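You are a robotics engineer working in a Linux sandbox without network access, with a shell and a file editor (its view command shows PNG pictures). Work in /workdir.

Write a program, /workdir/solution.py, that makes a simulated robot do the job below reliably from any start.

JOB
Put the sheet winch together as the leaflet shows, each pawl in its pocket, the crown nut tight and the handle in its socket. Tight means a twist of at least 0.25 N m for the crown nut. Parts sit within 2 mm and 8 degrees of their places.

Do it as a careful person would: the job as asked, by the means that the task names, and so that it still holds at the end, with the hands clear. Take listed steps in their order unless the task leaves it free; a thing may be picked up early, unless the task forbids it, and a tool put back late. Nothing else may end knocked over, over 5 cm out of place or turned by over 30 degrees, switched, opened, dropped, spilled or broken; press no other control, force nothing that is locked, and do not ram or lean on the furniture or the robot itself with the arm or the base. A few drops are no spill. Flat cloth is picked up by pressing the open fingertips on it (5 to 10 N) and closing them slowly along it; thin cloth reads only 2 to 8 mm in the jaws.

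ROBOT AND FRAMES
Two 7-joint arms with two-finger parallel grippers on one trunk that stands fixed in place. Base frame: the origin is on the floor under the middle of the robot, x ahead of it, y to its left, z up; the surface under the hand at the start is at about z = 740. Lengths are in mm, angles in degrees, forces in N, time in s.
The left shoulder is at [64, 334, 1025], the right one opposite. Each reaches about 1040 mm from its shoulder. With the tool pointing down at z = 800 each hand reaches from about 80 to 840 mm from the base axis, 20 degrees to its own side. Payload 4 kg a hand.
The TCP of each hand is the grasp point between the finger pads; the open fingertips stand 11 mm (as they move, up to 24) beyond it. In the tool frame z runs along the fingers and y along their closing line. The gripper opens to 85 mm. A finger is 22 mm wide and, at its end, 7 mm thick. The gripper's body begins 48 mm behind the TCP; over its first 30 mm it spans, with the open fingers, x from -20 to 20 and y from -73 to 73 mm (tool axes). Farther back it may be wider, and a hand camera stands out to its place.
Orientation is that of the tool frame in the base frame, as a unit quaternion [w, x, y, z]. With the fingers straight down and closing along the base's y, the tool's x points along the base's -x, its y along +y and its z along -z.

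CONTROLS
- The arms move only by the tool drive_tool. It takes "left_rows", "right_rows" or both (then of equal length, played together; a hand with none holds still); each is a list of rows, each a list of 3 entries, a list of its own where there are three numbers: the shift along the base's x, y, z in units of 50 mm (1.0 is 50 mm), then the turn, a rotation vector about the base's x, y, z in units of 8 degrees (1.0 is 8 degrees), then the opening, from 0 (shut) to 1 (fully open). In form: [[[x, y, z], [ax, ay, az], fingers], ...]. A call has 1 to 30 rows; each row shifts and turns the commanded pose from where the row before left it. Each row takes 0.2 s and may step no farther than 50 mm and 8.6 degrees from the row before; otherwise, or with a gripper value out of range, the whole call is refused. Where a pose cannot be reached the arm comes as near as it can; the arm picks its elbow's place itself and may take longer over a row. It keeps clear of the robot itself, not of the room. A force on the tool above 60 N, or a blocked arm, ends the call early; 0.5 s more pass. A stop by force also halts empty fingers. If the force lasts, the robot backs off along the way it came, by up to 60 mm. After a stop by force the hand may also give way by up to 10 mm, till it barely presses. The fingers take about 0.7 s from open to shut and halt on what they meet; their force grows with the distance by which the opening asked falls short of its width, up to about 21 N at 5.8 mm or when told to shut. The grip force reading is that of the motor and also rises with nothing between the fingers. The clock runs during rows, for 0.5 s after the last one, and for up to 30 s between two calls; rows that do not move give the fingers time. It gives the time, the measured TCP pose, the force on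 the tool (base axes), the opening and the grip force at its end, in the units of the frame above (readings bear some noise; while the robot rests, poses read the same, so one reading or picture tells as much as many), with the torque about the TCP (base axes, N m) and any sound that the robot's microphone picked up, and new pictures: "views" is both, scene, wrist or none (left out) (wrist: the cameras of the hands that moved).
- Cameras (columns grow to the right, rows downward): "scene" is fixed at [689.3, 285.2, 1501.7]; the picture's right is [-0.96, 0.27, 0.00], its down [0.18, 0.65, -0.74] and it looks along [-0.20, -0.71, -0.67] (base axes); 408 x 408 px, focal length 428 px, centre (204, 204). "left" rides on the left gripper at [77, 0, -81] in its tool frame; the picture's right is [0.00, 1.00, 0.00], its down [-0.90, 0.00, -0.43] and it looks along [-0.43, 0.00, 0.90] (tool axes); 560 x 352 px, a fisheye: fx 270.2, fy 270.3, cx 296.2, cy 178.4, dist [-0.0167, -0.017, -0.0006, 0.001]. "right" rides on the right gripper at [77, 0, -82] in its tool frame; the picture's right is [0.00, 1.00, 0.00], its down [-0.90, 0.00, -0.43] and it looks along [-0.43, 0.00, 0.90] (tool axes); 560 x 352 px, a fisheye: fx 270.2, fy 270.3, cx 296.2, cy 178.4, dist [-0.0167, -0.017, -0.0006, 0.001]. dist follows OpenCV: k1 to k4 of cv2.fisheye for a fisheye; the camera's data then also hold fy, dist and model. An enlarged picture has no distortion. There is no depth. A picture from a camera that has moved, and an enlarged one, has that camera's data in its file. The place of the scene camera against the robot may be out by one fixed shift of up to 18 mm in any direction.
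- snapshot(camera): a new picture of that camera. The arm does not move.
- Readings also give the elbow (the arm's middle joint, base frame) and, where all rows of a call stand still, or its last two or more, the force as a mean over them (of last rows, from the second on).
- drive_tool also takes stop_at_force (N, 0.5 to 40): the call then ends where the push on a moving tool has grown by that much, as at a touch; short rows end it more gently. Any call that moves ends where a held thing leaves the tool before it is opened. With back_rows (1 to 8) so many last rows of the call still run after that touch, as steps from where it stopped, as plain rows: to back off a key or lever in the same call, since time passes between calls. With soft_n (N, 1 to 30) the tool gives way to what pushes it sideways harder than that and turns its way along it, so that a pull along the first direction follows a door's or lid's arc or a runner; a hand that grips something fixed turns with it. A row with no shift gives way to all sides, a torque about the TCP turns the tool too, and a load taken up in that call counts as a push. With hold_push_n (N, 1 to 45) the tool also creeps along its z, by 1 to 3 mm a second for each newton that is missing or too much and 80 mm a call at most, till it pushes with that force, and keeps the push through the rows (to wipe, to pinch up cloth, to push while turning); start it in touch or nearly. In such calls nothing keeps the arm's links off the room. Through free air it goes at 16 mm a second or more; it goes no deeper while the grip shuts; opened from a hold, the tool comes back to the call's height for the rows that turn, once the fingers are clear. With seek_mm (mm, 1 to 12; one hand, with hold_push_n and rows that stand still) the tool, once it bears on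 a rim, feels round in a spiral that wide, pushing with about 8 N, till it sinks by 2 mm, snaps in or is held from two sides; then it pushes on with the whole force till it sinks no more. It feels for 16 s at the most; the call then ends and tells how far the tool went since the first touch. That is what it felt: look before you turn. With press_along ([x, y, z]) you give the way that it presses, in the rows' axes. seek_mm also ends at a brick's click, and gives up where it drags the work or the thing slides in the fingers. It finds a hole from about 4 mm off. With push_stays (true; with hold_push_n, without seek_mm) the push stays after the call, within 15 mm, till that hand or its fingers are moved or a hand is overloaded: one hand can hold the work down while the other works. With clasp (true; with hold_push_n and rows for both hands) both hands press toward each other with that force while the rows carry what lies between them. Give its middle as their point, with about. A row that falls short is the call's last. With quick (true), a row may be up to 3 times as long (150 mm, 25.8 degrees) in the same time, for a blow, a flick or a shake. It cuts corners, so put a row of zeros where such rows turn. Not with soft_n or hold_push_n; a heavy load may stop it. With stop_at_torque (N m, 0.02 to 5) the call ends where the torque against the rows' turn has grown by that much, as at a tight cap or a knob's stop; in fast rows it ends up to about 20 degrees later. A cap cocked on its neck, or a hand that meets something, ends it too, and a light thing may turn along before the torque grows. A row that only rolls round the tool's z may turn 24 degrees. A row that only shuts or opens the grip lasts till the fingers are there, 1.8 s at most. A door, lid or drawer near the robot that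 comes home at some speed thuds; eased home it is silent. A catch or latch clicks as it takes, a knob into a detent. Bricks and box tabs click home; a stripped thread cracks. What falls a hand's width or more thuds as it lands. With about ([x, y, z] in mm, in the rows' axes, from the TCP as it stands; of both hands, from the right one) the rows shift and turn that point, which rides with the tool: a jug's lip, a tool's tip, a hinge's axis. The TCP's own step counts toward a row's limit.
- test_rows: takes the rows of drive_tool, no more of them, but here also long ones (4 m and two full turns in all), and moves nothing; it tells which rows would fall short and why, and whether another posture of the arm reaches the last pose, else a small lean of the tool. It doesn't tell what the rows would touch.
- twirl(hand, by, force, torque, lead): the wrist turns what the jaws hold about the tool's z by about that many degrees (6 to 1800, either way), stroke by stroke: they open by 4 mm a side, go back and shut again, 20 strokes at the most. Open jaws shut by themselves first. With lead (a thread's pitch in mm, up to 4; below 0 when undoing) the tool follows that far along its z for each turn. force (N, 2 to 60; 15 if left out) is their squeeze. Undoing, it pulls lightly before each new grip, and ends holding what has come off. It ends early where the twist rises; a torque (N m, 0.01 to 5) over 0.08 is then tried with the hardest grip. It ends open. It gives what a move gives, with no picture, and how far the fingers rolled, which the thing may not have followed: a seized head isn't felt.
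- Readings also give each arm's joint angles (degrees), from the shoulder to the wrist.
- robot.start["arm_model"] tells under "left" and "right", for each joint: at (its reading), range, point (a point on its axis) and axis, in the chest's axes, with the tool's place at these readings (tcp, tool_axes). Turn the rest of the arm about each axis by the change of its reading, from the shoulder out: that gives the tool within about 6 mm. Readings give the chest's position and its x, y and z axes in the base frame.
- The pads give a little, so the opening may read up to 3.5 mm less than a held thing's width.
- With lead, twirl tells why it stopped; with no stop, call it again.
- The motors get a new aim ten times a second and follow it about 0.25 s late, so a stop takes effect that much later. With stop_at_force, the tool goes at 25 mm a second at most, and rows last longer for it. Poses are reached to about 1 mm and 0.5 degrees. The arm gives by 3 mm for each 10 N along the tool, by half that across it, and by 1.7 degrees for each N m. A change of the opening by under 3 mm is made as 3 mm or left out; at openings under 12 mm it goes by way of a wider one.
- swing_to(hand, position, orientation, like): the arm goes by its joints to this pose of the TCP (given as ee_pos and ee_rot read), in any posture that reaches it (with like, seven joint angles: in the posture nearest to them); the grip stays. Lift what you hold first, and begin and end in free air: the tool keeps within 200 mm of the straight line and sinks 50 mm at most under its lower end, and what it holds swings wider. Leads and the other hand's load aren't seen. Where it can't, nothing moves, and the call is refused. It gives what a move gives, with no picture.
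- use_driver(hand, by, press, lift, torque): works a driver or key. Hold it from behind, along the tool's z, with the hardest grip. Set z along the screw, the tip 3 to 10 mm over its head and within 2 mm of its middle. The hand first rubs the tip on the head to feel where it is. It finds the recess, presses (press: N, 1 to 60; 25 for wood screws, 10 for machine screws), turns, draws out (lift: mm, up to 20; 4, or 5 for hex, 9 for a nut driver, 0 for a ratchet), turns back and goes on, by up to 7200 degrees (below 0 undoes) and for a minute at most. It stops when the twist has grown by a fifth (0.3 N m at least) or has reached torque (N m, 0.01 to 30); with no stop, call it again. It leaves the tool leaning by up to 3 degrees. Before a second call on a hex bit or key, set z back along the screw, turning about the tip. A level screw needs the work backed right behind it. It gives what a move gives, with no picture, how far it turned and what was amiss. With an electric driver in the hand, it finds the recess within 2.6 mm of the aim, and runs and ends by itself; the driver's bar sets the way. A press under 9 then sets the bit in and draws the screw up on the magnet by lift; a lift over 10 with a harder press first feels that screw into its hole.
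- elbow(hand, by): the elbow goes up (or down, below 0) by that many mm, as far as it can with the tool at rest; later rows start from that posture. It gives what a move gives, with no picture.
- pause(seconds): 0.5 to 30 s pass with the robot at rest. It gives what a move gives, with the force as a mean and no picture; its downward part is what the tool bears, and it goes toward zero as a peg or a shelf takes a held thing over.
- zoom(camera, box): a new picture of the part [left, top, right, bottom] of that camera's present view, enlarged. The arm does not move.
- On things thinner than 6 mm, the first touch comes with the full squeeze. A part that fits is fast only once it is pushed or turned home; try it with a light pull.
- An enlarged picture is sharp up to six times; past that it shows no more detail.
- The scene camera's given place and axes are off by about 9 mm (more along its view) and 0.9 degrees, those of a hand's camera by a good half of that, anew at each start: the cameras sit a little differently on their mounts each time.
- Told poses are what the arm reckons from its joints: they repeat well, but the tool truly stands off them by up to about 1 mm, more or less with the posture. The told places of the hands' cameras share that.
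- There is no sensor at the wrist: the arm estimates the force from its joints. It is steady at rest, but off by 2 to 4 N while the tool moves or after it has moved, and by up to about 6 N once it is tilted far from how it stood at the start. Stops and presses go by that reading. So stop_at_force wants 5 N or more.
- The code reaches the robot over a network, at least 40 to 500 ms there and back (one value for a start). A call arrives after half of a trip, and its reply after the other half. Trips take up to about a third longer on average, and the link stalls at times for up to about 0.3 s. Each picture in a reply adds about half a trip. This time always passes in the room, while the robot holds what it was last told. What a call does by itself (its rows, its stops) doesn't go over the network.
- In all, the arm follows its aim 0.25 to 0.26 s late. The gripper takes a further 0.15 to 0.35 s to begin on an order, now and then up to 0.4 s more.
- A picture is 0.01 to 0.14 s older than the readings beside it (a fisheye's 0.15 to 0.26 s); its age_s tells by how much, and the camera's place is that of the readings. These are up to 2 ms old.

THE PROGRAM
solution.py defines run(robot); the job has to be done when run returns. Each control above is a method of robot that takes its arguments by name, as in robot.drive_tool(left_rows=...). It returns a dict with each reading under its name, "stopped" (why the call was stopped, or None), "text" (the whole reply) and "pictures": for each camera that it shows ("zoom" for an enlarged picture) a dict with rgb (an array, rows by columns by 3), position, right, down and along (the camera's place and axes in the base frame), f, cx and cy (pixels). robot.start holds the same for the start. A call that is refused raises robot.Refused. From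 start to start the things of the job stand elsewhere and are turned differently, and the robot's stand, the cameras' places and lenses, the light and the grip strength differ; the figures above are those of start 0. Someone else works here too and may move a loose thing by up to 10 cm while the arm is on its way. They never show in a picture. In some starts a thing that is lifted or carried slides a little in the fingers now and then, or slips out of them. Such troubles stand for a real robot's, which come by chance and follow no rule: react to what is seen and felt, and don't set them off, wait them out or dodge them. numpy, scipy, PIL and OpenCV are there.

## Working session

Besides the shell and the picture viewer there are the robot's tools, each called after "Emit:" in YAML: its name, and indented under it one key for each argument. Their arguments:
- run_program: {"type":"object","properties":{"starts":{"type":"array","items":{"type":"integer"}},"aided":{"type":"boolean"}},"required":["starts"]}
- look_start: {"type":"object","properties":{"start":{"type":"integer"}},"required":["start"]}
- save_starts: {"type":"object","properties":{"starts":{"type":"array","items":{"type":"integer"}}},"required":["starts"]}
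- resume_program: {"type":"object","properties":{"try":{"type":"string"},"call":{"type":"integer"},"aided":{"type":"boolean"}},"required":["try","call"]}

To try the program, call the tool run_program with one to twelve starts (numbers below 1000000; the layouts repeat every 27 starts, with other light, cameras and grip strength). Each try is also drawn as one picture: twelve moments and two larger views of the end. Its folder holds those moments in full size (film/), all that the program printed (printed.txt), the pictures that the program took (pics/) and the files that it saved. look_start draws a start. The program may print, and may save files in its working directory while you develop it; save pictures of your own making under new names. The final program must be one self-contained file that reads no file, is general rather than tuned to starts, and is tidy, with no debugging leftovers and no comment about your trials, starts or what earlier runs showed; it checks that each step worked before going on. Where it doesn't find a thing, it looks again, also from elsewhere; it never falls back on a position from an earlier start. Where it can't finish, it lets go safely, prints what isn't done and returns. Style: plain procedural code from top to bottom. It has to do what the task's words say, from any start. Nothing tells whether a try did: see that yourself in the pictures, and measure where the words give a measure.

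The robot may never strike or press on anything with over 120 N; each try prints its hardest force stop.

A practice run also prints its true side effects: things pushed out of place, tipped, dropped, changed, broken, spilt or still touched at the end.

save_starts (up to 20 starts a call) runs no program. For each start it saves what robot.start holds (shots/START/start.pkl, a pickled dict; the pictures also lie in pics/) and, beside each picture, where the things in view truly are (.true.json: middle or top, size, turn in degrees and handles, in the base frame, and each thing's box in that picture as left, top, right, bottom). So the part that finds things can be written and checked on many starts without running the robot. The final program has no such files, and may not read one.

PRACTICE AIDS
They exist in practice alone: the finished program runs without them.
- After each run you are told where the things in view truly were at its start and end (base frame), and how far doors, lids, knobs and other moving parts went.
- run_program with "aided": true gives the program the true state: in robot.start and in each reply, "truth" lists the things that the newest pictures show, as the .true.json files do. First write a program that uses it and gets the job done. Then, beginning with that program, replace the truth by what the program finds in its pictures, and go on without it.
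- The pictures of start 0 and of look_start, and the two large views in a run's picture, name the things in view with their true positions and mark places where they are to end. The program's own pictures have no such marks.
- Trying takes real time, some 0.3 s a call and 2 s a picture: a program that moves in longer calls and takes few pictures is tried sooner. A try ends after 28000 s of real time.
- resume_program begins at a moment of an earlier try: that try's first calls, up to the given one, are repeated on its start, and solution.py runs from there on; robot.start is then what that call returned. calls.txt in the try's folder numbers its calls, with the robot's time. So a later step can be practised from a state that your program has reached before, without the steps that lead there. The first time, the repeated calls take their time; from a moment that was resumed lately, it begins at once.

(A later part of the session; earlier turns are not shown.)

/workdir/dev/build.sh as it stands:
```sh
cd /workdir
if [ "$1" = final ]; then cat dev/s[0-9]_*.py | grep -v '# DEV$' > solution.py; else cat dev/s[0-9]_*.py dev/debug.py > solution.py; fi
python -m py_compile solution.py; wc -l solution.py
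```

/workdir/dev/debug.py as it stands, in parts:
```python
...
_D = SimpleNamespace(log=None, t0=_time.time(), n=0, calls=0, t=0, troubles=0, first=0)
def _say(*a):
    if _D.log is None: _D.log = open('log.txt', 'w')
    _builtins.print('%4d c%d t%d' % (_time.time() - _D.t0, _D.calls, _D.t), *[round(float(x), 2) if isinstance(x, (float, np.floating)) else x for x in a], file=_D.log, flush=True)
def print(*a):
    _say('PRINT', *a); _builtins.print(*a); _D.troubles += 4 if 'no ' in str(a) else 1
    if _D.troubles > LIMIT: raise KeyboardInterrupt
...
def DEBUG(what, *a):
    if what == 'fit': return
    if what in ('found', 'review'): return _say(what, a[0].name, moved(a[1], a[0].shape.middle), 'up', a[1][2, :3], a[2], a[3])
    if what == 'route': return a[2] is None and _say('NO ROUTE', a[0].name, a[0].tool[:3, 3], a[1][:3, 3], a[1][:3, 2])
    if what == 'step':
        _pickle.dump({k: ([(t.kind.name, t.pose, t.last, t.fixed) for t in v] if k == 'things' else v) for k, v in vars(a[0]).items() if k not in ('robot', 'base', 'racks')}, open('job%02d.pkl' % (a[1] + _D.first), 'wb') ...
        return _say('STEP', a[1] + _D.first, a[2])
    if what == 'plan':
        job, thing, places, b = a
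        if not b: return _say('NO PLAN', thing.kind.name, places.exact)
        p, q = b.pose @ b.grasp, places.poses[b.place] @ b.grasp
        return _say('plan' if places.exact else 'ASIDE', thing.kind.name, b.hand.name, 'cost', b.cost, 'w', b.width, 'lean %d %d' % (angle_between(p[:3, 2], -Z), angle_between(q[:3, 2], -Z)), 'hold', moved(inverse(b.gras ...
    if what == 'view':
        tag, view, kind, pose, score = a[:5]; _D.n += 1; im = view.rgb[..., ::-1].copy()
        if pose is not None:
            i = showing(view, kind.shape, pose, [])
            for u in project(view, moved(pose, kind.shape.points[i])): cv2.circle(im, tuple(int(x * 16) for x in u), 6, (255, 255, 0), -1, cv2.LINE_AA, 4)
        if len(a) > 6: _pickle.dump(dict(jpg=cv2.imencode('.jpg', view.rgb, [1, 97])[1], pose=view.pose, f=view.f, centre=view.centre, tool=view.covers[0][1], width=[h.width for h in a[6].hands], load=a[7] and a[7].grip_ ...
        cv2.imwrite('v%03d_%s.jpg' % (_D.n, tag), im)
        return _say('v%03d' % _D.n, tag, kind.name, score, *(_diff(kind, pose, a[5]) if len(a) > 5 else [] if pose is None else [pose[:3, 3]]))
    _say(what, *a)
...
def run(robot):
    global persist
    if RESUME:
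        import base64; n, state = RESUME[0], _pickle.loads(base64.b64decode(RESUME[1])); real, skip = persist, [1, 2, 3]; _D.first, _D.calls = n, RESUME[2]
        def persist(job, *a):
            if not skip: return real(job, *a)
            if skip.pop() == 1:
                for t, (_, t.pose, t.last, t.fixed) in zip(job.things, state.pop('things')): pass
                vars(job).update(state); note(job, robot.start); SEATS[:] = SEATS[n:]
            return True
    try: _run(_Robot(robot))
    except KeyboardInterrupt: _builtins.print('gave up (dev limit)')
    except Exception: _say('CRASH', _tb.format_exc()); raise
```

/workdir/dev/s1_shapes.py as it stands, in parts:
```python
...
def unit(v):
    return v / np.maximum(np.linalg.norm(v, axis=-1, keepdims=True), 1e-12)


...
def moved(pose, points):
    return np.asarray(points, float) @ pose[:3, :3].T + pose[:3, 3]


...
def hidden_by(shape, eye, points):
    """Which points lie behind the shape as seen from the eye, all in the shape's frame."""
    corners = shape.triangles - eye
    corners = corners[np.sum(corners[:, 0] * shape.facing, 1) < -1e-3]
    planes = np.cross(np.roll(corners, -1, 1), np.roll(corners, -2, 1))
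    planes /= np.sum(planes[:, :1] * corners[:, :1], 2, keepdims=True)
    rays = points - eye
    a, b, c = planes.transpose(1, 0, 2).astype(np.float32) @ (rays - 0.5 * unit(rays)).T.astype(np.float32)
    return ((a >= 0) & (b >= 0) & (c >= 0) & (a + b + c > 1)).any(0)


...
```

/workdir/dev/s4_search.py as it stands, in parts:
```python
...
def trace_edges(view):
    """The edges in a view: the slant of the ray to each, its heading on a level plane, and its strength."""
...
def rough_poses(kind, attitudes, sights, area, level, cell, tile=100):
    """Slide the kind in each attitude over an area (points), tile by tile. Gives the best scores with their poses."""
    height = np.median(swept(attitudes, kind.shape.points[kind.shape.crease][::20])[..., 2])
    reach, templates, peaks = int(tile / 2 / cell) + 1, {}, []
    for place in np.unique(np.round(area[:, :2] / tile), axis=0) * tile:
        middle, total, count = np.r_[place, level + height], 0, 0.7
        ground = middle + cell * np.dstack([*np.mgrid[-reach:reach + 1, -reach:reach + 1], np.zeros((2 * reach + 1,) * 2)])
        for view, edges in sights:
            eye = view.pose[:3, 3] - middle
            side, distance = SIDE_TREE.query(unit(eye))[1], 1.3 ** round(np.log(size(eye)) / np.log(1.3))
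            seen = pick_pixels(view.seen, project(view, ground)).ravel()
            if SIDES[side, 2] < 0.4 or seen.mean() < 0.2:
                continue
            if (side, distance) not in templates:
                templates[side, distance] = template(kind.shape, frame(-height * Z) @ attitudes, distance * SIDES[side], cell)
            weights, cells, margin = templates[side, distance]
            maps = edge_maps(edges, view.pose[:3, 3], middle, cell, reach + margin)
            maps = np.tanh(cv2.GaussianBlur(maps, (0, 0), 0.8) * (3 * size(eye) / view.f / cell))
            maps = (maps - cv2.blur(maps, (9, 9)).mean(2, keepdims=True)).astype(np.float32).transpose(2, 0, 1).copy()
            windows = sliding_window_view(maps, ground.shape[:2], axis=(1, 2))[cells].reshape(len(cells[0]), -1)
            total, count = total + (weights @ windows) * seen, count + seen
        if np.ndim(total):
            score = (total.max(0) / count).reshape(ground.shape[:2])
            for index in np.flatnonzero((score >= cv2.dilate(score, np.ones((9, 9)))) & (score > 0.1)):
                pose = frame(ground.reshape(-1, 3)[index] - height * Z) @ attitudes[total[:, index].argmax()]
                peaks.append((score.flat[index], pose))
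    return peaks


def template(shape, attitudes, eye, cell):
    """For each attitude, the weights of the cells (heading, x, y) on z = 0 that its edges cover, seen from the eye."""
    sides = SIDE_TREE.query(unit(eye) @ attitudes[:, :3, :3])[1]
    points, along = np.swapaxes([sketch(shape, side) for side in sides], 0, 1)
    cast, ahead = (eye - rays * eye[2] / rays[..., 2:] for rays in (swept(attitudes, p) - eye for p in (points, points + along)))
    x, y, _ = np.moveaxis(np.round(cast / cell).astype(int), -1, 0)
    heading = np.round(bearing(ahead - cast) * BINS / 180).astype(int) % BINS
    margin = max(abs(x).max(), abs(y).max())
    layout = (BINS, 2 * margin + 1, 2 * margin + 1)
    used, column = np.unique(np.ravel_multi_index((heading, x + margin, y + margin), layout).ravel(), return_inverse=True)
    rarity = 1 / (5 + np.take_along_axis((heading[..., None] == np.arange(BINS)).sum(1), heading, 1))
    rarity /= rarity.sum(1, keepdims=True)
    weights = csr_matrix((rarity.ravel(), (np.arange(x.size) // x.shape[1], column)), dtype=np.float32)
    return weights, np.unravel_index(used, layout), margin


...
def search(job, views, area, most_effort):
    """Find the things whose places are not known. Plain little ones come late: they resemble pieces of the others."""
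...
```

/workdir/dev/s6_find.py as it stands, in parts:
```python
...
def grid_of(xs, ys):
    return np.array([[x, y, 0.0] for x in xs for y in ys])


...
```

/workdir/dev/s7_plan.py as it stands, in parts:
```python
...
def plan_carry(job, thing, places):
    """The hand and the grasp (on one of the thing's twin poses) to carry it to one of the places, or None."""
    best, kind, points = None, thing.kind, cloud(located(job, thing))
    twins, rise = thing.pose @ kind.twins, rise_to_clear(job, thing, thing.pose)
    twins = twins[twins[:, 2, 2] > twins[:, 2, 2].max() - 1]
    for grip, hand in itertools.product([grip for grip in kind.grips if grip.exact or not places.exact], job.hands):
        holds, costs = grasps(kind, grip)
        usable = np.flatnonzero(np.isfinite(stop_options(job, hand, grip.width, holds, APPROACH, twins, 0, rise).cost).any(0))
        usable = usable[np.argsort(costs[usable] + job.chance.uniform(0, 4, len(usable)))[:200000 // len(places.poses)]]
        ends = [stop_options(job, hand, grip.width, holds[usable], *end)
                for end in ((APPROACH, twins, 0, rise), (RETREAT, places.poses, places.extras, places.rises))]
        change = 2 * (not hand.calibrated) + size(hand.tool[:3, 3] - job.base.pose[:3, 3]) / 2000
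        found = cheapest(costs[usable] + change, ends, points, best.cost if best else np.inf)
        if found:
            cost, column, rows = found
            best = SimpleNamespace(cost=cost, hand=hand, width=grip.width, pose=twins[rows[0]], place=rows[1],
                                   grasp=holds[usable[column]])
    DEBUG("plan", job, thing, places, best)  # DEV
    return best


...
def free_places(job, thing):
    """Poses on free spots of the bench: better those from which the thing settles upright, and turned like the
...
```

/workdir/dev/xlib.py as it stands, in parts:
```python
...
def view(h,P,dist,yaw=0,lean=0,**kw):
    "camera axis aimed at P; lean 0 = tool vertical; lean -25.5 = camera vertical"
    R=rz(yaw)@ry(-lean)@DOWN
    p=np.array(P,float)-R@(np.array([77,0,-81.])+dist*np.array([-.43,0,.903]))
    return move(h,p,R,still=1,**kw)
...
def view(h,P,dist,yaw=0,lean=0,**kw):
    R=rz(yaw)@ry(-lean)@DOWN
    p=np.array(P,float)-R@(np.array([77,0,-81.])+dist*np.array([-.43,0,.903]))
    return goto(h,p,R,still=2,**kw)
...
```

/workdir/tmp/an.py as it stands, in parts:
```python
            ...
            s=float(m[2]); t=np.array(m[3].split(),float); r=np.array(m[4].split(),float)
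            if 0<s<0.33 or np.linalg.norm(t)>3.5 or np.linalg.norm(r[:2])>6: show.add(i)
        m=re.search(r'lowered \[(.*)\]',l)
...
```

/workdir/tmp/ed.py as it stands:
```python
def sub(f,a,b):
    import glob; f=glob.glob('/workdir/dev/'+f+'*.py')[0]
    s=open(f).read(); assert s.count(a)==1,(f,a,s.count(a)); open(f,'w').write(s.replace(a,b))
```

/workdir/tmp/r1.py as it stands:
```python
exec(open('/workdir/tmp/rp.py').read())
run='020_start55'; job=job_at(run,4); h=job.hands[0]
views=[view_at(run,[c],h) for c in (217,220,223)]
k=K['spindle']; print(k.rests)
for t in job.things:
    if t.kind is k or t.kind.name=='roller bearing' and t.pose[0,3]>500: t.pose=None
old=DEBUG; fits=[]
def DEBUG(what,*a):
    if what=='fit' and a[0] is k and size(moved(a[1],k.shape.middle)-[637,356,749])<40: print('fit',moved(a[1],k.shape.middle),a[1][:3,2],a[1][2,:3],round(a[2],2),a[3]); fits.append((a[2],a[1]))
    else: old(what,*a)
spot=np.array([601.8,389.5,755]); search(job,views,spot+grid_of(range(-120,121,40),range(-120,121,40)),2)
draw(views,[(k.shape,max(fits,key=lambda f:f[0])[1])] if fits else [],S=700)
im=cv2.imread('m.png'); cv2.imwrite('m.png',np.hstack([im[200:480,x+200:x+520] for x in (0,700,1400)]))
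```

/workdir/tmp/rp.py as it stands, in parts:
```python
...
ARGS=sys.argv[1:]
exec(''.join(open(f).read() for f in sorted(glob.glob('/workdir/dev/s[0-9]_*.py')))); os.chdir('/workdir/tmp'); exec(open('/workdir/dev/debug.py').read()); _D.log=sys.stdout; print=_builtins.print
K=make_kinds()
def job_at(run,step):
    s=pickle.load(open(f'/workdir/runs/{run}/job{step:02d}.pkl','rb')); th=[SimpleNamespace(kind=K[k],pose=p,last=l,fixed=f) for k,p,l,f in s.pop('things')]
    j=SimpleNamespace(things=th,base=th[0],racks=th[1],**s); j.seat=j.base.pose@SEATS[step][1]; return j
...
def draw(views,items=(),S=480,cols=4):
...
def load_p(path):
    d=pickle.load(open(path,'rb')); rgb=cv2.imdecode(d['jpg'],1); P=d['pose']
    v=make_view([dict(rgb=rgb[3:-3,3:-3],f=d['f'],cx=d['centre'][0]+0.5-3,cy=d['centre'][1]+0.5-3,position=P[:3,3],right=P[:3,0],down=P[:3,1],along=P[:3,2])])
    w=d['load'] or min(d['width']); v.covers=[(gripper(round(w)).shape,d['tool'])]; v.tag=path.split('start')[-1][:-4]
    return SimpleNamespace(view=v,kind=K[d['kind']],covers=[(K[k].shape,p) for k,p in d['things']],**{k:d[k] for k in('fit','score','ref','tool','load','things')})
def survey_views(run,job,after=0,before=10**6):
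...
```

```bash
cd /workdir && sed 's/  */ /g' tmp/t11_020_start31.log | cut -d' ' -f5- | grep -A9 -E 'CASE (thrust washer \[-0. -0. 1|spindle \[-0.4)' | cut -c1-170; sed 's/  */ /g' tmp/t11_020_start55.log | cut -d' ' -f5- | grep -A5 -E 'CASE (thrust washer \[-0. -0. 1|spindle \[-0.4)' | cut -c1-170; grep -h -B1 'NO ROUTE' tmp/t11_020*.log | sed 's/  */ /g' | cut -d' ' -f5- | cut -c1-170
```

```text
CASE spindle [-0.4 0.9 0. ]
plan spindle right cost 5.66 w 20.0 lean 18 89 hold [41.5 0. 22.6] at [ 554.7 -245.9 770.8] to [649.9 -80.7 809.9] [0. 0. 1.]
CASE spindle [-0.4 0.9 0. ]
NO PLAN spindle True
NO PLAN spindle False
ASIDE stripper ring right cost 10.81 w 59.6 lean 0 0 hold [ 0. 0. 17.5] at [ 501. -183.3 761. ] to [ 545.1 -305.8 738.9] [ 0. -0. 1.]
NO PLAN spindle True
NO PLAN spindle False
ASIDE handle right cost 10.76 w 24.88 lean 1 1 hold [-0.2 0. -9.6] at [519.8 -30.7 769.8] to [ 527.8 -444.3 755.3] [-0.1 0. 1. ]
NO PLAN spindle True
NO PLAN spindle False
CASE spindle [ 0. 0. -1.]
--
CASE thrust washer [-0. -0. 1.]
NO PLAN thrust washer True
NO PLAN thrust washer False
ASIDE bearing spacer left cost 11.62 w 39.0 lean 29 30 hold [ 9. 0. 21.1] at [886.6 326.7 766.7] to [519.9 44.2 738.9] [-0. -0. 1.]
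NO PLAN thrust washer True
NO PLAN thrust washer False
ASIDE roller bearing left cost 9.82 w 41.0 lean 29 30 hold [-4. 0. 19.6] at [910.7 219.4 769.2] to [ 520. -180.8 738.9] [ 0. -0. 1.]
NO PLAN thrust washer True
NO PLAN thrust washer False
CASE thrust washer [-0. -0. 1.]
NO PLAN thrust washer True
NO PLAN thrust washer False
ASIDE wide-bore jaw right cost 11.54 w 52.0 lean 22 22 hold [-7.9 0. 20.1] at [835.1 -76.8 767.5] to [519.9 -30.8 738.9] [ 0. -0. 1.]
NO PLAN thrust washer True
NO PLAN thrust washer False
CASE thrust washer [ 0.9 -0.4 0. ]
plan thrust washer left cost 8.64 w 51.0 lean 29 75 hold [ 0. 0. 16.5] at [878.8 160.3 778.6] to [649.9 -80.7 795.9] [0. 0. 1.]
CASE thrust washer [ 0.9 -0.4 0. ]
plan thrust washer left cost 6.87 w 51.0 lean 45 45 hold [ 0. 0. 16.5] at [505. 6.4 775.9] to [649.9 -80.7 787.9] [-0. -0. 1.]
CASE spindle [-0.4 0.9 0. ]
NO PLAN spindle True
ASIDE spindle left cost 36.76 w 20.0 lean 30 32 hold [41.8 0. 8.6] at [460.8 828.1 772.6] to [710.8 79.7 746.8] [-1. 0.2 0.1]
NO PLAN spindle True
ASIDE spindle left cost 31.62 w 20.0 lean 17 26 hold [36.2 0. 11.6] at [790. 79.9 770.7] to [675.7 256.6 746.8] [-1. 0.2 0.1]
plan spindle left cost 6.7 w 20.0 lean 2 90 hold [-41.5 0. 21.3] at [764.4 256.5 771.8] to [515.6 473.6 810.9] [-0. 0. 1.]
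CASE spindle [-0.4 0.9 0. ]
plan spindle left cost 5.74 w 20.0 lean 18 90 hold [44.5 0. 22.6] at [454.6 574.1 772. ] to [515.6 473.6 810.9] [-0. 0. 1.]
CASE spindle [ 0. 0. -1.]
NO PLAN spindle True
ASIDE spindle left cost 33.07 w 20.0 lean 60 39 hold [28.5 0. 3.9] at [323.2 693.3 765.7] to [735.5 73.5 746.8] [-1. 0.2 0.1]
NO PLAN spindle True
--
CASE thrust washer [-0. -0. 1.]
plan thrust washer left cost 13.06 w 51.0 lean 0 0 hold [ 0. 0. 19.3] at [587.4 645.3 761.2] to [515.6 473.6 844.9] [ 0. -0. 1.]
CASE thrust washer [-0. -0. 1.]
plan thrust washer left cost 14.35 w 51.0 lean 0 0 hold [-4. 0. 19.3] at [338.1 486.6 761.2] to [515.6 473.6 844.9] [-0. 0. 1.]
CASE thrust washer [ 0.9 -0.4 0. ]
plan thrust washer left cost 6.76 w 51.0 lean 46 44 hold [-0. 0. 16.5] at [469.4 336.9 776.8] to [515.6 473.6 788.9] [0. 0. 1.]
CASE thrust washer [ 0.9 -0.4 0. ]
plan thrust washer left cost 8.29 w 51.0 lean 18 75 hold [-4. 0. 18.] at [570.2 379.1 781.4] to [515.6 473.6 796.9] [0. 0. 1.]
ASIDE pawl right cost 27.93 w 15.0 lean 2 68 hold [-8.4 0. 24.9] at [ 725.9 -276. 768.1] to [515.7 -86.1 749.2] [-0.1 -0.9 0.5]
NO ROUTE right [ 725.9 -276. 788.1] [499.6 -75.3 798.1] [ 0.8 -0.4 -0.4]
--
ASIDE handle left cost 21.38 w 11.0 lean 29 61 hold [24. 26.5 12.8] at [780.7 363.9 783.4] to [740.7 275.7 850.8] [-0.7 -0.2 0.7]
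NO ROUTE left [780.7 363.9 822.4] [770.1 207.1 826.8] [ 0.8 0.4 -0.5]
--
plan handle left cost 17.72 w 11.0 lean 75 90 hold [16.2 26.5 36.7] at [924.9 429.4 795.7] to [515.6 473.6 907.9] [0. 0. 1.]
NO ROUTE left [924.9 429.4 815.7] [584.5 384. 941.4] [0. 1. 0.]
--
plan handle left cost 10.48 w 11.0 lean 67 90 hold [ 1.7 -26.5 20.4] at [320.7 487.7 789. ] to [515.6 473.6 907.9] [-0. 0. 1.]
NO ROUTE left [320.7 487.7 819. ] [455.8 401.7 941.4] [0.3 1. 0. ]
```

```bash
cd /workdir && python - <<'E'
s=open('dev/debug.py').read()
s=s.replace("return _say('STEP', a[1] + _D.first, a[2])","return _say('STEP', a[1] + _D.first, a[2], __import__('resource').getrusage(0).ru_maxrss // 1024)")
s=s.replace("    except Exception: _say('CRASH', _tb.format_exc()); raise","    except Exception: _say('CRASH', _tb.format_exc()); _builtins.print('CRASH, see log.txt')")
open('dev/debug.py','w').write(s)
E
sh dev/build.sh; export OMP_NUM_THREADS=1; sed -i 's/^spot=/k.leeway=.1; spot=/; /^draw/d; /^im=/d' tmp/r1.py; /usr/bin/time -f %MkB python tmp/r1.py 2>&1 | tail -3; cat > tmp/r6.py <<'E'
exec(open('/workdir/tmp/rp.py').read())
import resource; M=lambda:resource.getrusage(0).ru_maxrss//1024
print(M())
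run=ARGS[0]; job=job_at(run,0); views=survey_views(run,job); print(M())
for t in job.things[2:]: t.pose=None
search(job,views,moved(job.base.pose, grid_of(range(-200, 351, 25), range(-520, 521, 25))),0); print(M())
E
python tmp/r6.py 020_start56 | sed 's/  */ /g' | awk '{printf "%s %s %s; ", $5, $(NF-1), $NF}'
```

```text
1800 solution.py
bash: line 281: /usr/bin/time: No such file or directory
 120 120;  340 340; leaflet 0.56 0; bearing 0.62 0; crown 0.57 0; wide-bore 0.56 0; handle 0.53 0; feeder 0.52 0; drum 0.51 0; crown 0.47 0; spindle 0.47 0; roller 0.42 0; roller 0.38 0; stripper 0.37 0; nylon 0.54 0; thrust 0.47 0; pawl 0.46 0; pawl 0.37 0; pawl 0.35 0; pawl 0.35 0;  558 558; 
```

```bash
cd /workdir && export OMP_NUM_THREADS=1; python tmp/r1.py 2>&1 | tail -1; cat > tmp/r7.py <<'E'
exec(open('/workdir/tmp/rp.py').read())
import tracemalloc as T,resource; M=lambda:resource.getrusage(0).ru_maxrss//1024
DEBUG=lambda *a:None
T.start(); pk={}
def wrapf(n):
    f=globals()[n]
    def g(*a,**k):
        c=T.get_traced_memory()[0]; T.reset_peak(); r=f(*a,**k); p=T.get_traced_memory()[1]; pk[n]=max(pk.get(n,(0,0)),((p-c)>>20,c>>20)); return r
    globals()[n]=g
for n in 'make_view trace_edges rough_poses hidden_by blank_out stop_options cheapest free_places route surface'.split(): wrapf(n)
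run=ARGS[0]; job=job_at(run,0); views=survey_views(run,job); print(M(),[len(trace_edges(v)[0]) for v in views])
for t in job.things[2:]: t.pose=None
search(job,views,moved(job.base.pose, grid_of(range(-200, 351, 25), range(-520, 521, 25))),0); print(M()); del views
for t in [job.things[i] for i in (3,8,12,-1)]: plan_carry(job,t,free_places(job,t))
print(M(),pk)
E
python tmp/r7.py 020_start56
```

```text
   7 c0 t0 found spindle [639.  360.6 749. ] up [ 0.9 -0.3  0. ] 0.25 2
340 [62406, 73800, 68274, 66074, 70704, 105300, 109761, 52336]
561
561 {'make_view': (67, 156), 'surface': (2, 21), 'hidden_by': (71, 172), 'trace_edges': (64, 195), 'blank_out': (71, 172), 'rough_poses': (238, 186), 'free_places': (9, 17), 'stop_options': (99, 22), 'cheapest': (8, 49)}
```

```bash
cd /workdir && python - <<'E'
exec(open('tmp/ed.py').read())
sub('s1','''    rays = points - eye
    a, b, c = planes.transpose(1, 0, 2).astype(np.float32) @ (rays - 0.5 * unit(rays)).T.astype(np.float32)
    return ((a >= 0) & (b >= 0) & (c >= 0) & (a + b + c > 1)).any(0)
''','''    planes, hidden = planes.transpose(1, 0, 2).astype(np.float32), []
    for rays in np.array_split(points - eye, len(points) // 400 + 1):
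        a, b, c = planes @ (rays - 0.5 * unit(rays)).T.astype(np.float32)
        hidden.append(((a >= 0) & (b >= 0) & (c >= 0) & (a + b + c > 1)).any(0))
    return np.concatenate(hidden)
''')
sub('s4','''            windows = sliding_window_view(maps, ground.shape[:2], axis=(1, 2))[cells].reshape(len(cells[0]), -1)
            total, count = total + (weights @ windows) * seen, count + seen
''','''            windows = sliding_window_view(maps, ground.shape[:2], axis=(1, 2))
            total = total + np.hstack([weights @ windows[(*cells, row)] for row in range(len(ground))]) * seen
            count = count + seen
''')
sub('s7',"[:200000 // len(places.poses)]","[:150000 // len(places.poses)]")
E
export OMP_NUM_THREADS=1; time python tmp/r7.py 020_start56; python tmp/r6.py 020_start56 | tail -2
```

```text
315 [62406, 73800, 68274, 66074, 70704, 105300, 109761, 52336]
553
553 {'make_view': (67, 156), 'surface': (2, 21), 'hidden_by': (16, 172), 'trace_edges': (64, 195), 'blank_out': (19, 187), 'rough_poses': (243, 186), 'free_places': (9, 17), 'stop_options': (74, 21), 'cheapest': (7, 42)}
  46 c0 t0 found pawl [464.4 474.7 747.4] up [ 0. -0.  1.] 0.35 0
522
real	1m22.913s
user	1m22.199s
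sys	0m0.956s
```

```bash
cd /workdir && export OMP_NUM_THREADS=1; sed -i "s/'make_view trace_edges rough_poses hidden_by blank_out stop_options cheapest free_places route surface'/'template edge_maps swept'/" tmp/r7.py; python tmp/r7.py 020_start56 | tail -1; python - <<'E'
exec(open('/workdir/tmp/rp.py').read())
print({n:(len(k.rests),len(k.shape.points),len(k.shape.triangles)) for n,k in K.items()})
E
```

```text
554 {'swept': (1, 215), 'template': (5, 188), 'edge_maps': (48, 204)}
{'base': (3, 7865, 2280), 'racks': (4, 3364, 128), 'leaflet': (5, 1704, 32), 'pawl': (4, 541, 136), 'spindle': (3, 3264, 960), 'thrust washer': (2, 1344, 768), 'roller bearing': (2, 1824, 768), 'bearing spacer': (2, 1248, 768), 'drum': (3, 4368, 960), 'wide-bore jaw': (2, 2304, 864), 'stripper ring': (2, 1440, 768), 'crown jaw': (2, 2352, 864), 'nylon washer': (2, 1152, 768), 'feeder arm': (8, 1804, 788), 'crown nut': (2, 1908, 1152), 'handle': (4, 4752, 640)}
```

```bash
cd /workdir && export OMP_NUM_THREADS=1; python - <<'E'
exec(open('tmp/ed.py').read())
sub('s4',"np.moveaxis(np.round(cast / cell).astype(int), -1, 0)","np.moveaxis(np.round(cast / cell).clip(-80, 80).astype(int), -1, 0)")
E
time python tmp/r6.py 020_start56 | sed 's/  */ /g' | awk '{printf "%s %s; ", $5, $(NF-1)}'; sh dev/build.sh
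```

```text
 120;  304; leaflet 0.56; bearing 0.62; crown 0.57; wide-bore 0.56; handle 0.53; feeder 0.52; drum 0.51; crown 0.47; spindle 0.47; roller 0.42; roller 0.38; stripper 0.37; nylon 0.54; thrust 0.47; pawl 0.46; pawl 0.37; pawl 0.35; pawl 0.35;  367; 1803 solution.py
real	0m36.883s
user	0m36.513s
sys	0m0.596s
```

Emit:
run_program:
  starts: [55,56,57,61,64,65]

```text
start 55: the program ran to its end; ended at 465 s after 336 calls; force stops 0; side effects: none; picture: runs/021_start55/film.png
truly, at the start (base frame, mm): pawl middle [434.0, 300.0, 747.0], turned 104.0 degrees; pawl middle [333.0, 653.0, 747.0], turned 150.0 degrees; pawl middle [658.0, 605.0, 747.0], turned -58.0 degrees; pawl middle [503.0, 732.0, 747.0], turned -126.0 degrees; winch spindle middle [707.0, 453.0, 796.0], turned -45.0 degrees; thrust washer middle [339.0, 801.0, 759.0], turned -43.0 degrees; roller bearing middle [290.0, 584.0, 751.0], turned -106.0 degrees; bearing spacer middle [288.0, 474.0, 745.0], turned -88.0 degrees; roller bearing middle [601.0, 386.0, 751.0], turned -171.0 degrees; winch drum middle [159.0, 688.0, 768.0], turned -162.0 degrees; wide-bore jaw middle [405.0, 405.0, 748.0], turned -68.0 degrees; stripper ring middle [682.0, 171.0, 745.0], turned -4.0 degrees; crown jaw middle [561.0, 292.0, 747.0], turned 19.0 degrees; nylon washer middle [399.0, 746.0, 759.0], turned -45.0 degrees; feeder arm middle [380.0, 546.0, 745.0], turned -158.0 degrees; winch handle middle [769.0, 390.0, 758.0], turned -8.0 degrees
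truly, at the end (base frame, mm): pawl middle [549.0, 475.0, 776.0], turned 0.0 degrees; pawl middle [482.0, 474.0, 776.0], turned 180.0 degrees; pawl middle [516.0, 507.0, 776.0], turned 91.0 degrees; pawl middle [516.0, 440.0, 776.0], turned -90.0 degrees; winch spindle middle [672.0, 521.0, 749.0], turned -179.0 degrees; thrust washer middle [339.0, 801.0, 759.0], turned -43.0 degrees; roller bearing middle [290.0, 584.0, 751.0], turned -106.0 degrees; bearing spacer middle [288.0, 474.0, 745.0], turned -88.0 degrees; roller bearing middle [601.0, 386.0, 751.0], turned -171.0 degrees; winch drum middle [159.0, 688.0, 768.0], turned -162.0 degrees; wide-bore jaw middle [405.0, 405.0, 748.0], turned -68.0 degrees; stripper ring middle [682.0, 171.0, 745.0], turned -4.0 degrees; crown jaw middle [561.0, 292.0, 747.0], turned 19.0 degrees; nylon washer middle [399.0, 746.0, 759.0], turned -45.0 degrees; feeder arm middle [380.0, 546.0, 745.0], turned -158.0 degrees; winch handle middle [769.0, 390.0, 758.0], turned -8.0 degrees
Trying again: the spindle slipped out of the fingers
Trying again: there is no way to take hold of the spindle
Trying again: there is no way to take hold of the spindle
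Trying again: there is no way to take hold of the spindle
gave up (dev limit)

start 56: the program ran to its end; ended at 946 s after 440 calls; force stops 0; side effects: none; picture: runs/021_start56/film.png
truly, at the start (base frame, mm): pawl middle [673.0, 468.0, 747.0], turned 40.0 degrees; pawl middle [507.0, 497.0, 747.0], turned 159.0 degrees; pawl middle [465.0, 474.0, 747.0], turned -44.0 degrees; pawl middle [325.0, 447.0, 747.0], turned -158.0 degrees; winch spindle middle [778.0, 382.0, 796.0], turned -45.0 degrees; thrust washer middle [414.0, 736.0, 759.0], turned -46.0 degrees; roller bearing middle [608.0, 532.0, 751.0], turned 127.0 degrees; bearing spacer middle [350.0, 647.0, 745.0], turned 43.0 degrees; roller bearing middle [706.0, 385.0, 751.0], turned -141.0 degrees; winch drum middle [230.0, 663.0, 768.0], turned 142.0 degrees; wide-bore jaw middle [622.0, 168.0, 748.0], turned 142.0 degrees; stripper ring middle [937.0, 368.0, 745.0], turned 34.0 degrees; crown jaw middle [662.0, 286.0, 747.0], turned -65.0 degrees; nylon washer middle [464.0, 674.0, 759.0], turned -44.0 degrees; feeder arm middle [376.0, 547.0, 745.0], turned -140.0 degrees; winch handle middle [826.0, 255.0, 781.0], turned 144.0 degrees
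truly, at the end (base frame, mm): pawl middle [586.0, 437.0, 776.0], turned 90.0 degrees; pawl middle [621.0, 403.0, 776.0], turned 0.0 degrees; pawl middle [553.0, 403.0, 776.0], turned 180.0 degrees; pawl middle [588.0, 370.0, 776.0], turned -89.0 degrees; winch spindle middle [587.0, 403.0, 860.0], turned 135.0 degrees; thrust washer middle [587.0, 403.0, 783.0], turned -94.0 degrees; roller bearing middle [587.0, 403.0, 828.0], turned 136.0 degrees; bearing spacer middle [586.0, 404.0, 812.0], turned 59.0 degrees; roller bearing middle [587.0, 403.0, 796.0], turned -173.0 degrees; winch drum middle [587.0, 403.0, 802.0], turned 10.0 degrees; wide-bore jaw middle [587.0, 403.0, 839.0], turned 179.0 degrees; stripper ring middle [587.0, 404.0, 841.0], turned -86.0 degrees; crown jaw middle [587.0, 403.0, 854.0], turned -31.0 degrees; nylon washer middle [587.0, 404.0, 863.0], turned -81.0 degrees; feeder arm middle [579.0, 395.0, 857.0], turned -46.0 degrees; winch handle middle [641.0, 348.0, 937.0], turned -45.0 degrees
Trying again: the roller bearing is not where it was
The winch is together.

start 57: the program ran to its end; ended at 1980 s after 884 calls; force stops 0; side effects: none; picture: runs/021_start57/film.png
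truly, at the start (base frame, mm): pawl middle [634.0, 4.0, 747.0], turned -179.0 degrees; pawl middle [580.0, -11.0, 747.0], turned -128.0 degrees; pawl middle [663.0, 187.0, 747.0], turned -130.0 degrees; pawl middle [660.0, 116.0, 747.0], turned 140.0 degrees; winch spindle middle [770.0, -280.0, 796.0], turned -90.0 degrees; thrust washer middle [760.0, 224.0, 759.0], turned -89.0 degrees; roller bearing middle [494.0, 28.0, 751.0], turned -165.0 degrees; bearing spacer middle [784.0, -187.0, 745.0], turned -32.0 degrees; roller bearing middle [540.0, -167.0, 751.0], turned -86.0 degrees; winch drum middle [648.0, 298.0, 768.0], turned 103.0 degrees; wide-bore jaw middle [497.0, -264.0, 748.0], turned -75.0 degrees; stripper ring middle [496.0, -483.0, 745.0], turned 170.0 degrees; crown jaw middle [665.0, -310.0, 747.0], turned -90.0 degrees; nylon washer middle [760.0, 145.0, 759.0], turned -90.0 degrees; feeder arm middle [793.0, -81.0, 745.0], turned -146.0 degrees; winch handle middle [590.0, -277.0, 754.0], turned -117.0 degrees
truly, at the end (base frame, mm): pawl middle [673.0, -106.0, 776.0], turned 46.0 degrees; pawl middle [674.0, -154.0, 776.0], turned -45.0 degrees; pawl middle [627.0, -155.0, 776.0], turned -135.0 degrees; pawl middle [625.0, -107.0, 776.0], turned 134.0 degrees; winch spindle middle [650.0, -131.0, 860.0], turned -74.0 degrees; thrust washer middle [650.0, -130.0, 783.0], turned -17.0 degrees; roller bearing middle [674.0, -258.0, 761.0], turned 38.0 degrees; bearing spacer middle [650.0, -130.0, 812.0], turned -167.0 degrees; roller bearing middle [650.0, -130.0, 796.0], turned -115.0 degrees; winch drum middle [571.0, 169.0, 768.0], turned 151.0 degrees; wide-bore jaw middle [644.0, -454.0, 748.0], turned -80.0 degrees; stripper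 ring middle [496.0, -483.0, 745.0], turned 170.0 degrees; crown jaw middle [665.0, -310.0, 747.0], turned -90.0 degrees; nylon washer middle [760.0, 145.0, 759.0], turned -90.0 degrees; feeder arm middle [570.0, -6.0, 745.0], turned -60.0 degrees; winch handle middle [566.0, 32.0, 754.0], turned 17.0 degrees
Trying again: the pawl was not gripped
Trying again: the roller bearing is not in its seat
Trying again: the roller bearing sits badly in the fingers
Trying again: no roller bearing was found
Trying again: the roller bearing is not where it was
Trying again: there is no way to take hold of the roller bearing
gave up (dev limit)

start 61: the program ran to its end; ended at 1330 s after 674 calls; force stops 0; side effects: none; picture: runs/021_start61/film.png
truly, at the start (base frame, mm): pawl middle [492.0, 247.0, 747.0], turned -148.0 degrees; pawl middle [610.0, 75.0, 747.0], turned -12.0 degrees; pawl middle [518.0, -152.0, 747.0], turned 16.0 degrees; pawl middle [651.0, 194.0, 747.0], turned 31.0 degrees; winch spindle middle [770.0, -230.0, 796.0], turned -90.0 degrees; thrust washer middle [758.0, 283.0, 759.0], turned -94.0 degrees; roller bearing middle [562.0, 85.0, 751.0], turned -90.0 degrees; bearing spacer middle [555.0, 4.0, 745.0], turned -30.0 degrees; roller bearing middle [494.0, 170.0, 751.0], turned 103.0 degrees; winch drum middle [540.0, 338.0, 768.0], turned 95.0 degrees; wide-bore jaw middle [764.0, -104.0, 748.0], turned -99.0 degrees; stripper ring middle [506.0, -221.0, 745.0], turned -22.0 degrees; crown jaw middle [626.0, -240.0, 747.0], turned 179.0 degrees; nylon washer middle [756.0, 190.0, 759.0], turned -93.0 degrees; feeder arm middle [713.0, 11.0, 759.0], turned 147.0 degrees; winch handle middle [641.0, -413.0,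 781.0], turned -142.0 degrees
truly, at the end (base frame, mm): pawl middle [627.0, -104.0, 776.0], turned -135.0 degrees; pawl middle [673.0, -56.0, 776.0], turned 45.0 degrees; pawl middle [674.0, -104.0, 776.0], turned -46.0 degrees; pawl middle [626.0, -57.0, 776.0], turned 135.0 degrees; winch spindle middle [650.0, -80.0, 860.0], turned -53.0 degrees; thrust washer middle [650.0, -80.0, 783.0], turned 143.0 degrees; roller bearing middle [650.0, -80.0, 796.0], turned 75.0 degrees; bearing spacer middle [650.0, -80.0, 812.0], turned 121.0 degrees; roller bearing middle [650.0, -80.0, 828.0], turned 81.0 degrees; winch drum middle [650.0, -80.0, 802.0], turned 94.0 degrees; wide-bore jaw middle [650.0, -80.0, 839.0], turned -84.0 degrees; stripper ring middle [650.0, -80.0, 841.0], turned -54.0 degrees; crown jaw middle [650.0, -80.0, 854.0], turned -166.0 degrees; nylon washer middle [650.0, -81.0, 863.0], turned -121.0 degrees; feeder arm middle [638.0, -80.0, 857.0], turned -91.0 degrees; winch handle middle [650.0, -158.0, 937.0], turned -90.0 degrees
Trying again: the roller bearing slipped out of the fingers
Trying again: the roller bearing sits badly in the fingers
Trying again: the stripper ring slipped out of the fingers
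Trying again: the stripper ring slipped out of the fingers
Trying again: the crown nut slipped out of the fingers
The winch is together.

start 64: the program ran to its end; ended at 1310 s after 515 calls; force stops 0; side effects: none; picture: runs/021_start64/film.png
truly, at the start (base frame, mm): pawl middle [513.0, 1.0, 747.0], turned 39.0 degrees; pawl middle [638.0, 172.0, 747.0], turned 79.0 degrees; pawl middle [813.0, 44.0, 747.0], turned 129.0 degrees; pawl middle [657.0, 117.0, 747.0], turned 139.0 degrees; winch spindle middle [770.0, -180.0, 796.0], turned -90.0 degrees; thrust washer middle [760.0, 330.0, 759.0], turned -90.0 degrees; roller bearing middle [517.0, -105.0, 751.0], turned 174.0 degrees; bearing spacer middle [571.0, 194.0, 745.0], turned -60.0 degrees; roller bearing middle [575.0, 117.0, 751.0], turned -65.0 degrees; winch drum middle [615.0, 295.0, 768.0], turned -102.0 degrees; wide-bore jaw middle [563.0, -215.0, 748.0], turned 149.0 degrees; stripper ring middle [677.0, -348.0, 745.0], turned -25.0 degrees; crown jaw middle [692.0, -175.0, 747.0], turned 149.0 degrees; nylon washer middle [755.0, 253.0, 759.0], turned -88.0 degrees; feeder arm middle [747.0, 18.0, 759.0], turned 57.0 degrees; winch handle middle [770.0, -307.0, 762.0], turned -155.0 degrees
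truly, at the end (base frame, mm): pawl middle [674.0, -54.0, 776.0], turned -46.0 degrees; pawl middle [626.0, -7.0, 776.0], turned 135.0 degrees; pawl middle [627.0, -54.0, 776.0], turned -135.0 degrees; pawl middle [673.0, -6.0, 776.0], turned 45.0 degrees; winch spindle middle [650.0, -30.0, 860.0], turned -94.0 degrees; roller bearing middle [650.0, -30.0, 796.0], turned 38.0 degrees; bearing spacer middle [650.0, -29.0, 812.0], turned 120.0 degrees; roller bearing middle [650.0, -30.0, 828.0], turned -100.0 degrees; winch drum middle [649.0, -30.0, 802.0], turned 63.0 degrees; wide-bore jaw middle [650.0, -30.0, 839.0], turned 166.0 degrees; stripper ring middle [650.0, -30.0, 841.0], turned -47.0 degrees; crown jaw middle [650.0, -30.0, 854.0], turned -91.0 degrees; nylon washer middle [650.0, -30.0, 863.0], turned -146.0 degrees; feeder arm middle [638.0, -30.0, 857.0], turned -90.0 degrees; winch handle middle [651.0, -108.0, 937.0], turned -90.0 degrees; crown nut middle [650.0, -30.0, 880.0], turned 48.0 degrees
The winch is together.

start 65: the program ran to its end; ended at 1634 s after 745 calls; force stops 0; side effects: none; picture: runs/021_start65/film.png
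truly, at the start (base frame, mm): pawl middle [549.0, -110.0, 747.0], turned -49.0 degrees; pawl middle [658.0, -219.0, 747.0], turned -52.0 degrees; pawl middle [643.0, -16.0, 747.0], turned 94.0 degrees; pawl middle [523.0, 60.0, 747.0], turned -24.0 degrees; winch spindle middle [770.0, -280.0, 796.0], turned -90.0 degrees; thrust washer middle [761.0, 225.0, 759.0], turned -88.0 degrees; roller bearing middle [653.0, 42.0, 751.0], turned -8.0 degrees; bearing spacer middle [882.0, 229.0, 745.0], turned -40.0 degrees; roller bearing middle [844.0, -215.0, 751.0], turned 58.0 degrees; winch drum middle [654.0, 295.0, 768.0], turned 105.0 degrees; wide-bore jaw middle [528.0, -543.0, 748.0], turned -39.0 degrees; stripper ring middle [481.0, -79.0, 745.0], turned -7.0 degrees; crown jaw middle [567.0, -428.0, 747.0], turned -165.0 degrees; nylon washer middle [760.0, 145.0, 759.0], turned -90.0 degrees; feeder arm middle [807.0, -51.0, 745.0], turned 92.0 degrees; winch handle middle [544.0, -309.0, 781.0], turned -27.0 degrees
truly, at the end (base frame, mm): pawl middle [627.0, -154.0, 776.0], turned -135.0 degrees; pawl middle [626.0, -107.0, 776.0], turned 135.0 degrees; pawl middle [673.0, -106.0, 776.0], turned 45.0 degrees; pawl middle [674.0, -154.0, 776.0], turned -45.0 degrees; winch spindle middle [650.0, -130.0, 860.0], turned -83.0 degrees; thrust washer middle [650.0, -130.0, 783.0], turned -7.0 degrees; roller bearing middle [649.0, -130.0, 796.0], turned -28.0 degrees; bearing spacer middle [650.0, -130.0, 812.0], turned 25.0 degrees; winch drum middle [650.0, -130.0, 802.0], turned 32.0 degrees; wide-bore jaw middle [650.0, -130.0, 839.0], turned 2.0 degrees; stripper ring middle [650.0, -130.0, 841.0], turned -19.0 degrees; crown jaw middle [650.0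, -130.0, 854.0], turned -120.0 degrees; nylon washer middle [650.0, -131.0, 863.0], turned -165.0 degrees; feeder arm middle [638.0, -130.0, 857.0], turned -92.0 degrees; winch handle middle [650.0, -208.0, 937.0], turned -90.0 degrees; crown nut middle [650.0, -130.0, 880.0], turned -151.0 degrees
Trying again: the pawl slipped out of the fingers
Trying again: the pawl was not gripped
Trying again: the pawl was not gripped
Trying again: the pawl was not gripped
Trying again: the pawl slipped out of the fingers
The winch is together.
```

```bash
cd /workdir; sed -i 's/if 0<s<0.33 or/if m[1] in ("slid","post") and s<.3: continue\n            if 0<s<0.3 or/' tmp/an.py; python tmp/an.py 021 1 2>&1 | grep -v -E 'NO PLAN|no way|^c[0-9]+ grip' | cut -c1-105; grep -h 'STEP 4' runs/021*/log.txt | awk '{printf "%s ",$NF}'
```

```text
== 021_start55 real 584
c187 call test_rows None left hand would fall short: row 18, 19 (row 18: joint 1 at its end (1 is at the 
c188 call test_rows None left hand would fall short: row 11, 12, 13 (row 11: joint 1 at its end (1 is at 
c199 call row 14 (left hand): the held thing left the tool;  heard: thud
c199 : the spindle slipped out of the fingers
== 021_start56 real 1132
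c99 v009 slid pawl 0.42 [-0. -3.4 -2.4] [5.7 -0.4 -1.2]
c117 v015 slid pawl 0.34 [-15.8 -0.4 0.3] [-0.8 1.2 -7.2]
c246 v040 slid roller bearing 0.48 [-0.4 -11.6 -0.9] [0.3 -0.1 -1.1]
c251 v042 slid roller bearing 0.39 [-0.1 -0.8 -5. ] [7.4 -0.5 -0.1]
c274 v049 pick roller bearing 0.0 [-0.3 -0.9 0. ] [0. -0. 0.]
c274 : the roller bearing is not where it was
c297 v053 slid roller bearing 0.31 [-1.2 3.2 -15.7] [27. 7.8 -4.2]
== 021_start57 real 2266
c108 : the pawl was not gripped
c199 v020 slid pawl 0.33 [7. -6.2 -1.9] [-44. -44.3 -0. ]
c382 v045 held roller bearing 0.24 [0.4 -0. -0.2] [-0.2 -0.1 -0. ]
c383 v046 slid roller bearing 0.33 [6.1 -14.2 -3.5] [6.6 4.2 0.5]
c386 v047 seat roller bearing 0.23 [-0.1 -0.1 -0.2] [0.3 -0.2 -0.7]
c395 v048 seat roller bearing 0.27 [-0.1 0.1 0.7] [0.1 0.5 -0.3]
c395 v049 post roller bearing 0.27 [-0.1 0.1 0.7] [-0. 0.5 -1.4]
c395 : the roller bearing is not in its seat
c404 v050 seat roller bearing 0.27 [-0. 0.1 0.7] [0. 0.4 0. ]
c424 v054 slid roller bearing 0.49 [-3.8 12.8 -3.3] [-5.3 -1.9 2. ]
c430 lowered [0.2 0.2 114. ]
c431 call row 3 (right hand): it sank and bears again, or is held from two sides;  the right tool went si
c432 lowered [0.7 1.3 102. ]
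c433 call drive_tool None the right tool went since the first touch: [0.7, -9.9, -2.4]
c435 v056 held roller bearing 0.07 [-2.5 0.5 0.2] [-1.6 -0.6 0. ]
c436 v057 slid roller bearing 0.32 [3.8 -13.9 3.8] [-97.4 -23.3 3.7]
c436 lowered [0.9 -6.4 93.3]
c440 v058 held roller bearing 0.18 [1. 1. -1.7] [-0.3 0.1 0.7]
c441 v059 slid roller bearing 0.4 [2.9 -12.2 4.5] [-95. -21.2 2.9]
c442 : the roller bearing sits badly in the fingers
c444 call drive_tool None heard: thud
c533 v060 seat roller bearing 0.25 [-0.1 0.1 0.5] [0.1 0.5 -0.4]
c632 v062 seat roller bearing 0.25 [-0. 0.1 0.8] [0.2 0.5 0.8]
c748 v073 slid wide-bore jaw 0.38 [0.4 -0.2 0.3] [0. 0.4 -1.7]
c769 : no roller bearing was found
c780 v074 seat roller bearing 0.28 [-0.2 0.1 0.7] [0.3 0.7 0. ]
c871 v080 pick roller bearing 0.0 [-0.1 0.6 0. ] [0. -0. 1.8]
c871 : the roller bearing is not where it was
== 021_start61 real 1501
c111 v009 pick pawl 0.25 [-0.9 -1.2 -0.4] [-0.2 -0.2 -0.9]
c146 v016 slid pawl 0.42 [2.8 -2.8 -13.6] [44. 45. 0.8]
c150 v018 slid pawl 0.38 [-2.7 2.2 -3.1] [3.4 1.4 -1.4]
c257 call row 6 (left hand): the held thing left the tool;  heard: thud
c257 : the roller bearing slipped out of the fingers
c278 v042 held roller bearing 0.18 [0.1 -1.1 0.1] [1.4 -0.5 0.7]
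c279 v043 slid roller bearing 0.32 [-3. 13.7 4.5] [2.7 0.5 -10.9]
c279 : the roller bearing sits badly in the fingers
c285 v045 slid roller bearing 0.46 [9.2 1.7 -5.2] [-1.1 4.4 0.9]
c382 v049 held roller bearing 0.27 [0.6 -1.1 0.2] [-0.3 -0.3 0.1]
c383 v050 slid roller bearing 0.36 [9.2 -16. -4.3] [9.3 4.7 4.4]
c386 v051 seat roller bearing 0.28 [-0. -0.2 0. ] [0.3 -0.2 0.1]
c418 v060 slid roller bearing 0.37 [-0.8 3. -15.1] [27.4 5. 6. ]
c461 call row 4 (right hand): the held thing left the tool; 
c461 : the stripper ring slipped out of the fingers
c476 call row 8 (right hand): the held thing left the tool; 
c476 : the stripper ring slipped out of the fingers
c620 call row 10 (right hand): the held thing left the tool;  heard: thud
c620 : the crown nut slipped out of the fingers
== 021_start64 real 1435
c139 v015 slid pawl 0.31 [-8.3 7.5 -7.6] [17.4 10.7 -0.6]
c205 v027 slid spindle 0.31 [-27.2 -2.8 3.9] [-3.6 32.7 -0.6]
c245 v039 slid roller bearing 0.35 [0.1 -3.7 -0.9] [-2. -0.4 -12.4]
c282 v049 slid roller bearing 0.39 [2.3 1.4 -16.4] [10. -21.6 1.6]
c403 v074 pick feeder arm 0.26 [-0.2 -0. -0.4] [0. -0.2 0.3]
c492 v089 slid handle 0.37 [-4.3 0.4 -0.1] [0.6 -0.1 -1.1]
c498 v090 pick handle 0.27 [-0.9 -0.3 -0.1] [0. -0.1 0.3]
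c504 v091 held handle 0.26 [-0.4 -1.3 -2. ] [2.6 0.3 -0.2]
c512 v095 seat handle 0.34 [0.9 -1.4 -3.2] [1.7 0.4 0.3]
== 021_start65 real 1733
c133 call row 8 (right hand): the held thing left the tool;  heard: thud
c133 : the pawl slipped out of the fingers
c182 : the pawl was not gripped
c298 : the pawl was not gripped
c315 call row 2 (right hand): the held thing left the tool; 
c317 : the pawl was not gripped
c389 call row 8 (left hand): the held thing left the tool; 
c389 : the pawl slipped out of the fingers
391 391 481 397 407 449 
```

```bash
cd /workdir && cat > tmp/r5.py <<'E'
exec(open('/workdir/tmp/rp.py').read())
Ps=[load_p(glob.glob('/workdir/runs/%s_start%s*/p%03d_*'%(ARGS[0],a.split(':')[0],int(a.split(':')[1])))[0]) for a in ARGS[1:]]
for P in Ps: P.view.P=P; P.view.rgb=(255*(P.view.rgb/255)**.7).astype(np.uint8)
draw([P.view for P in Ps],lambda v:[(v.P.kind.shape,v.P.fit)],S=380)
E
export OMP_NUM_THREADS=1; rm -f tmp/m.png; python tmp/r5.py 021 56:39 56:40 56:53 57:45 57:46 57:48 61:42 61:43
```

```text
(no output)
```

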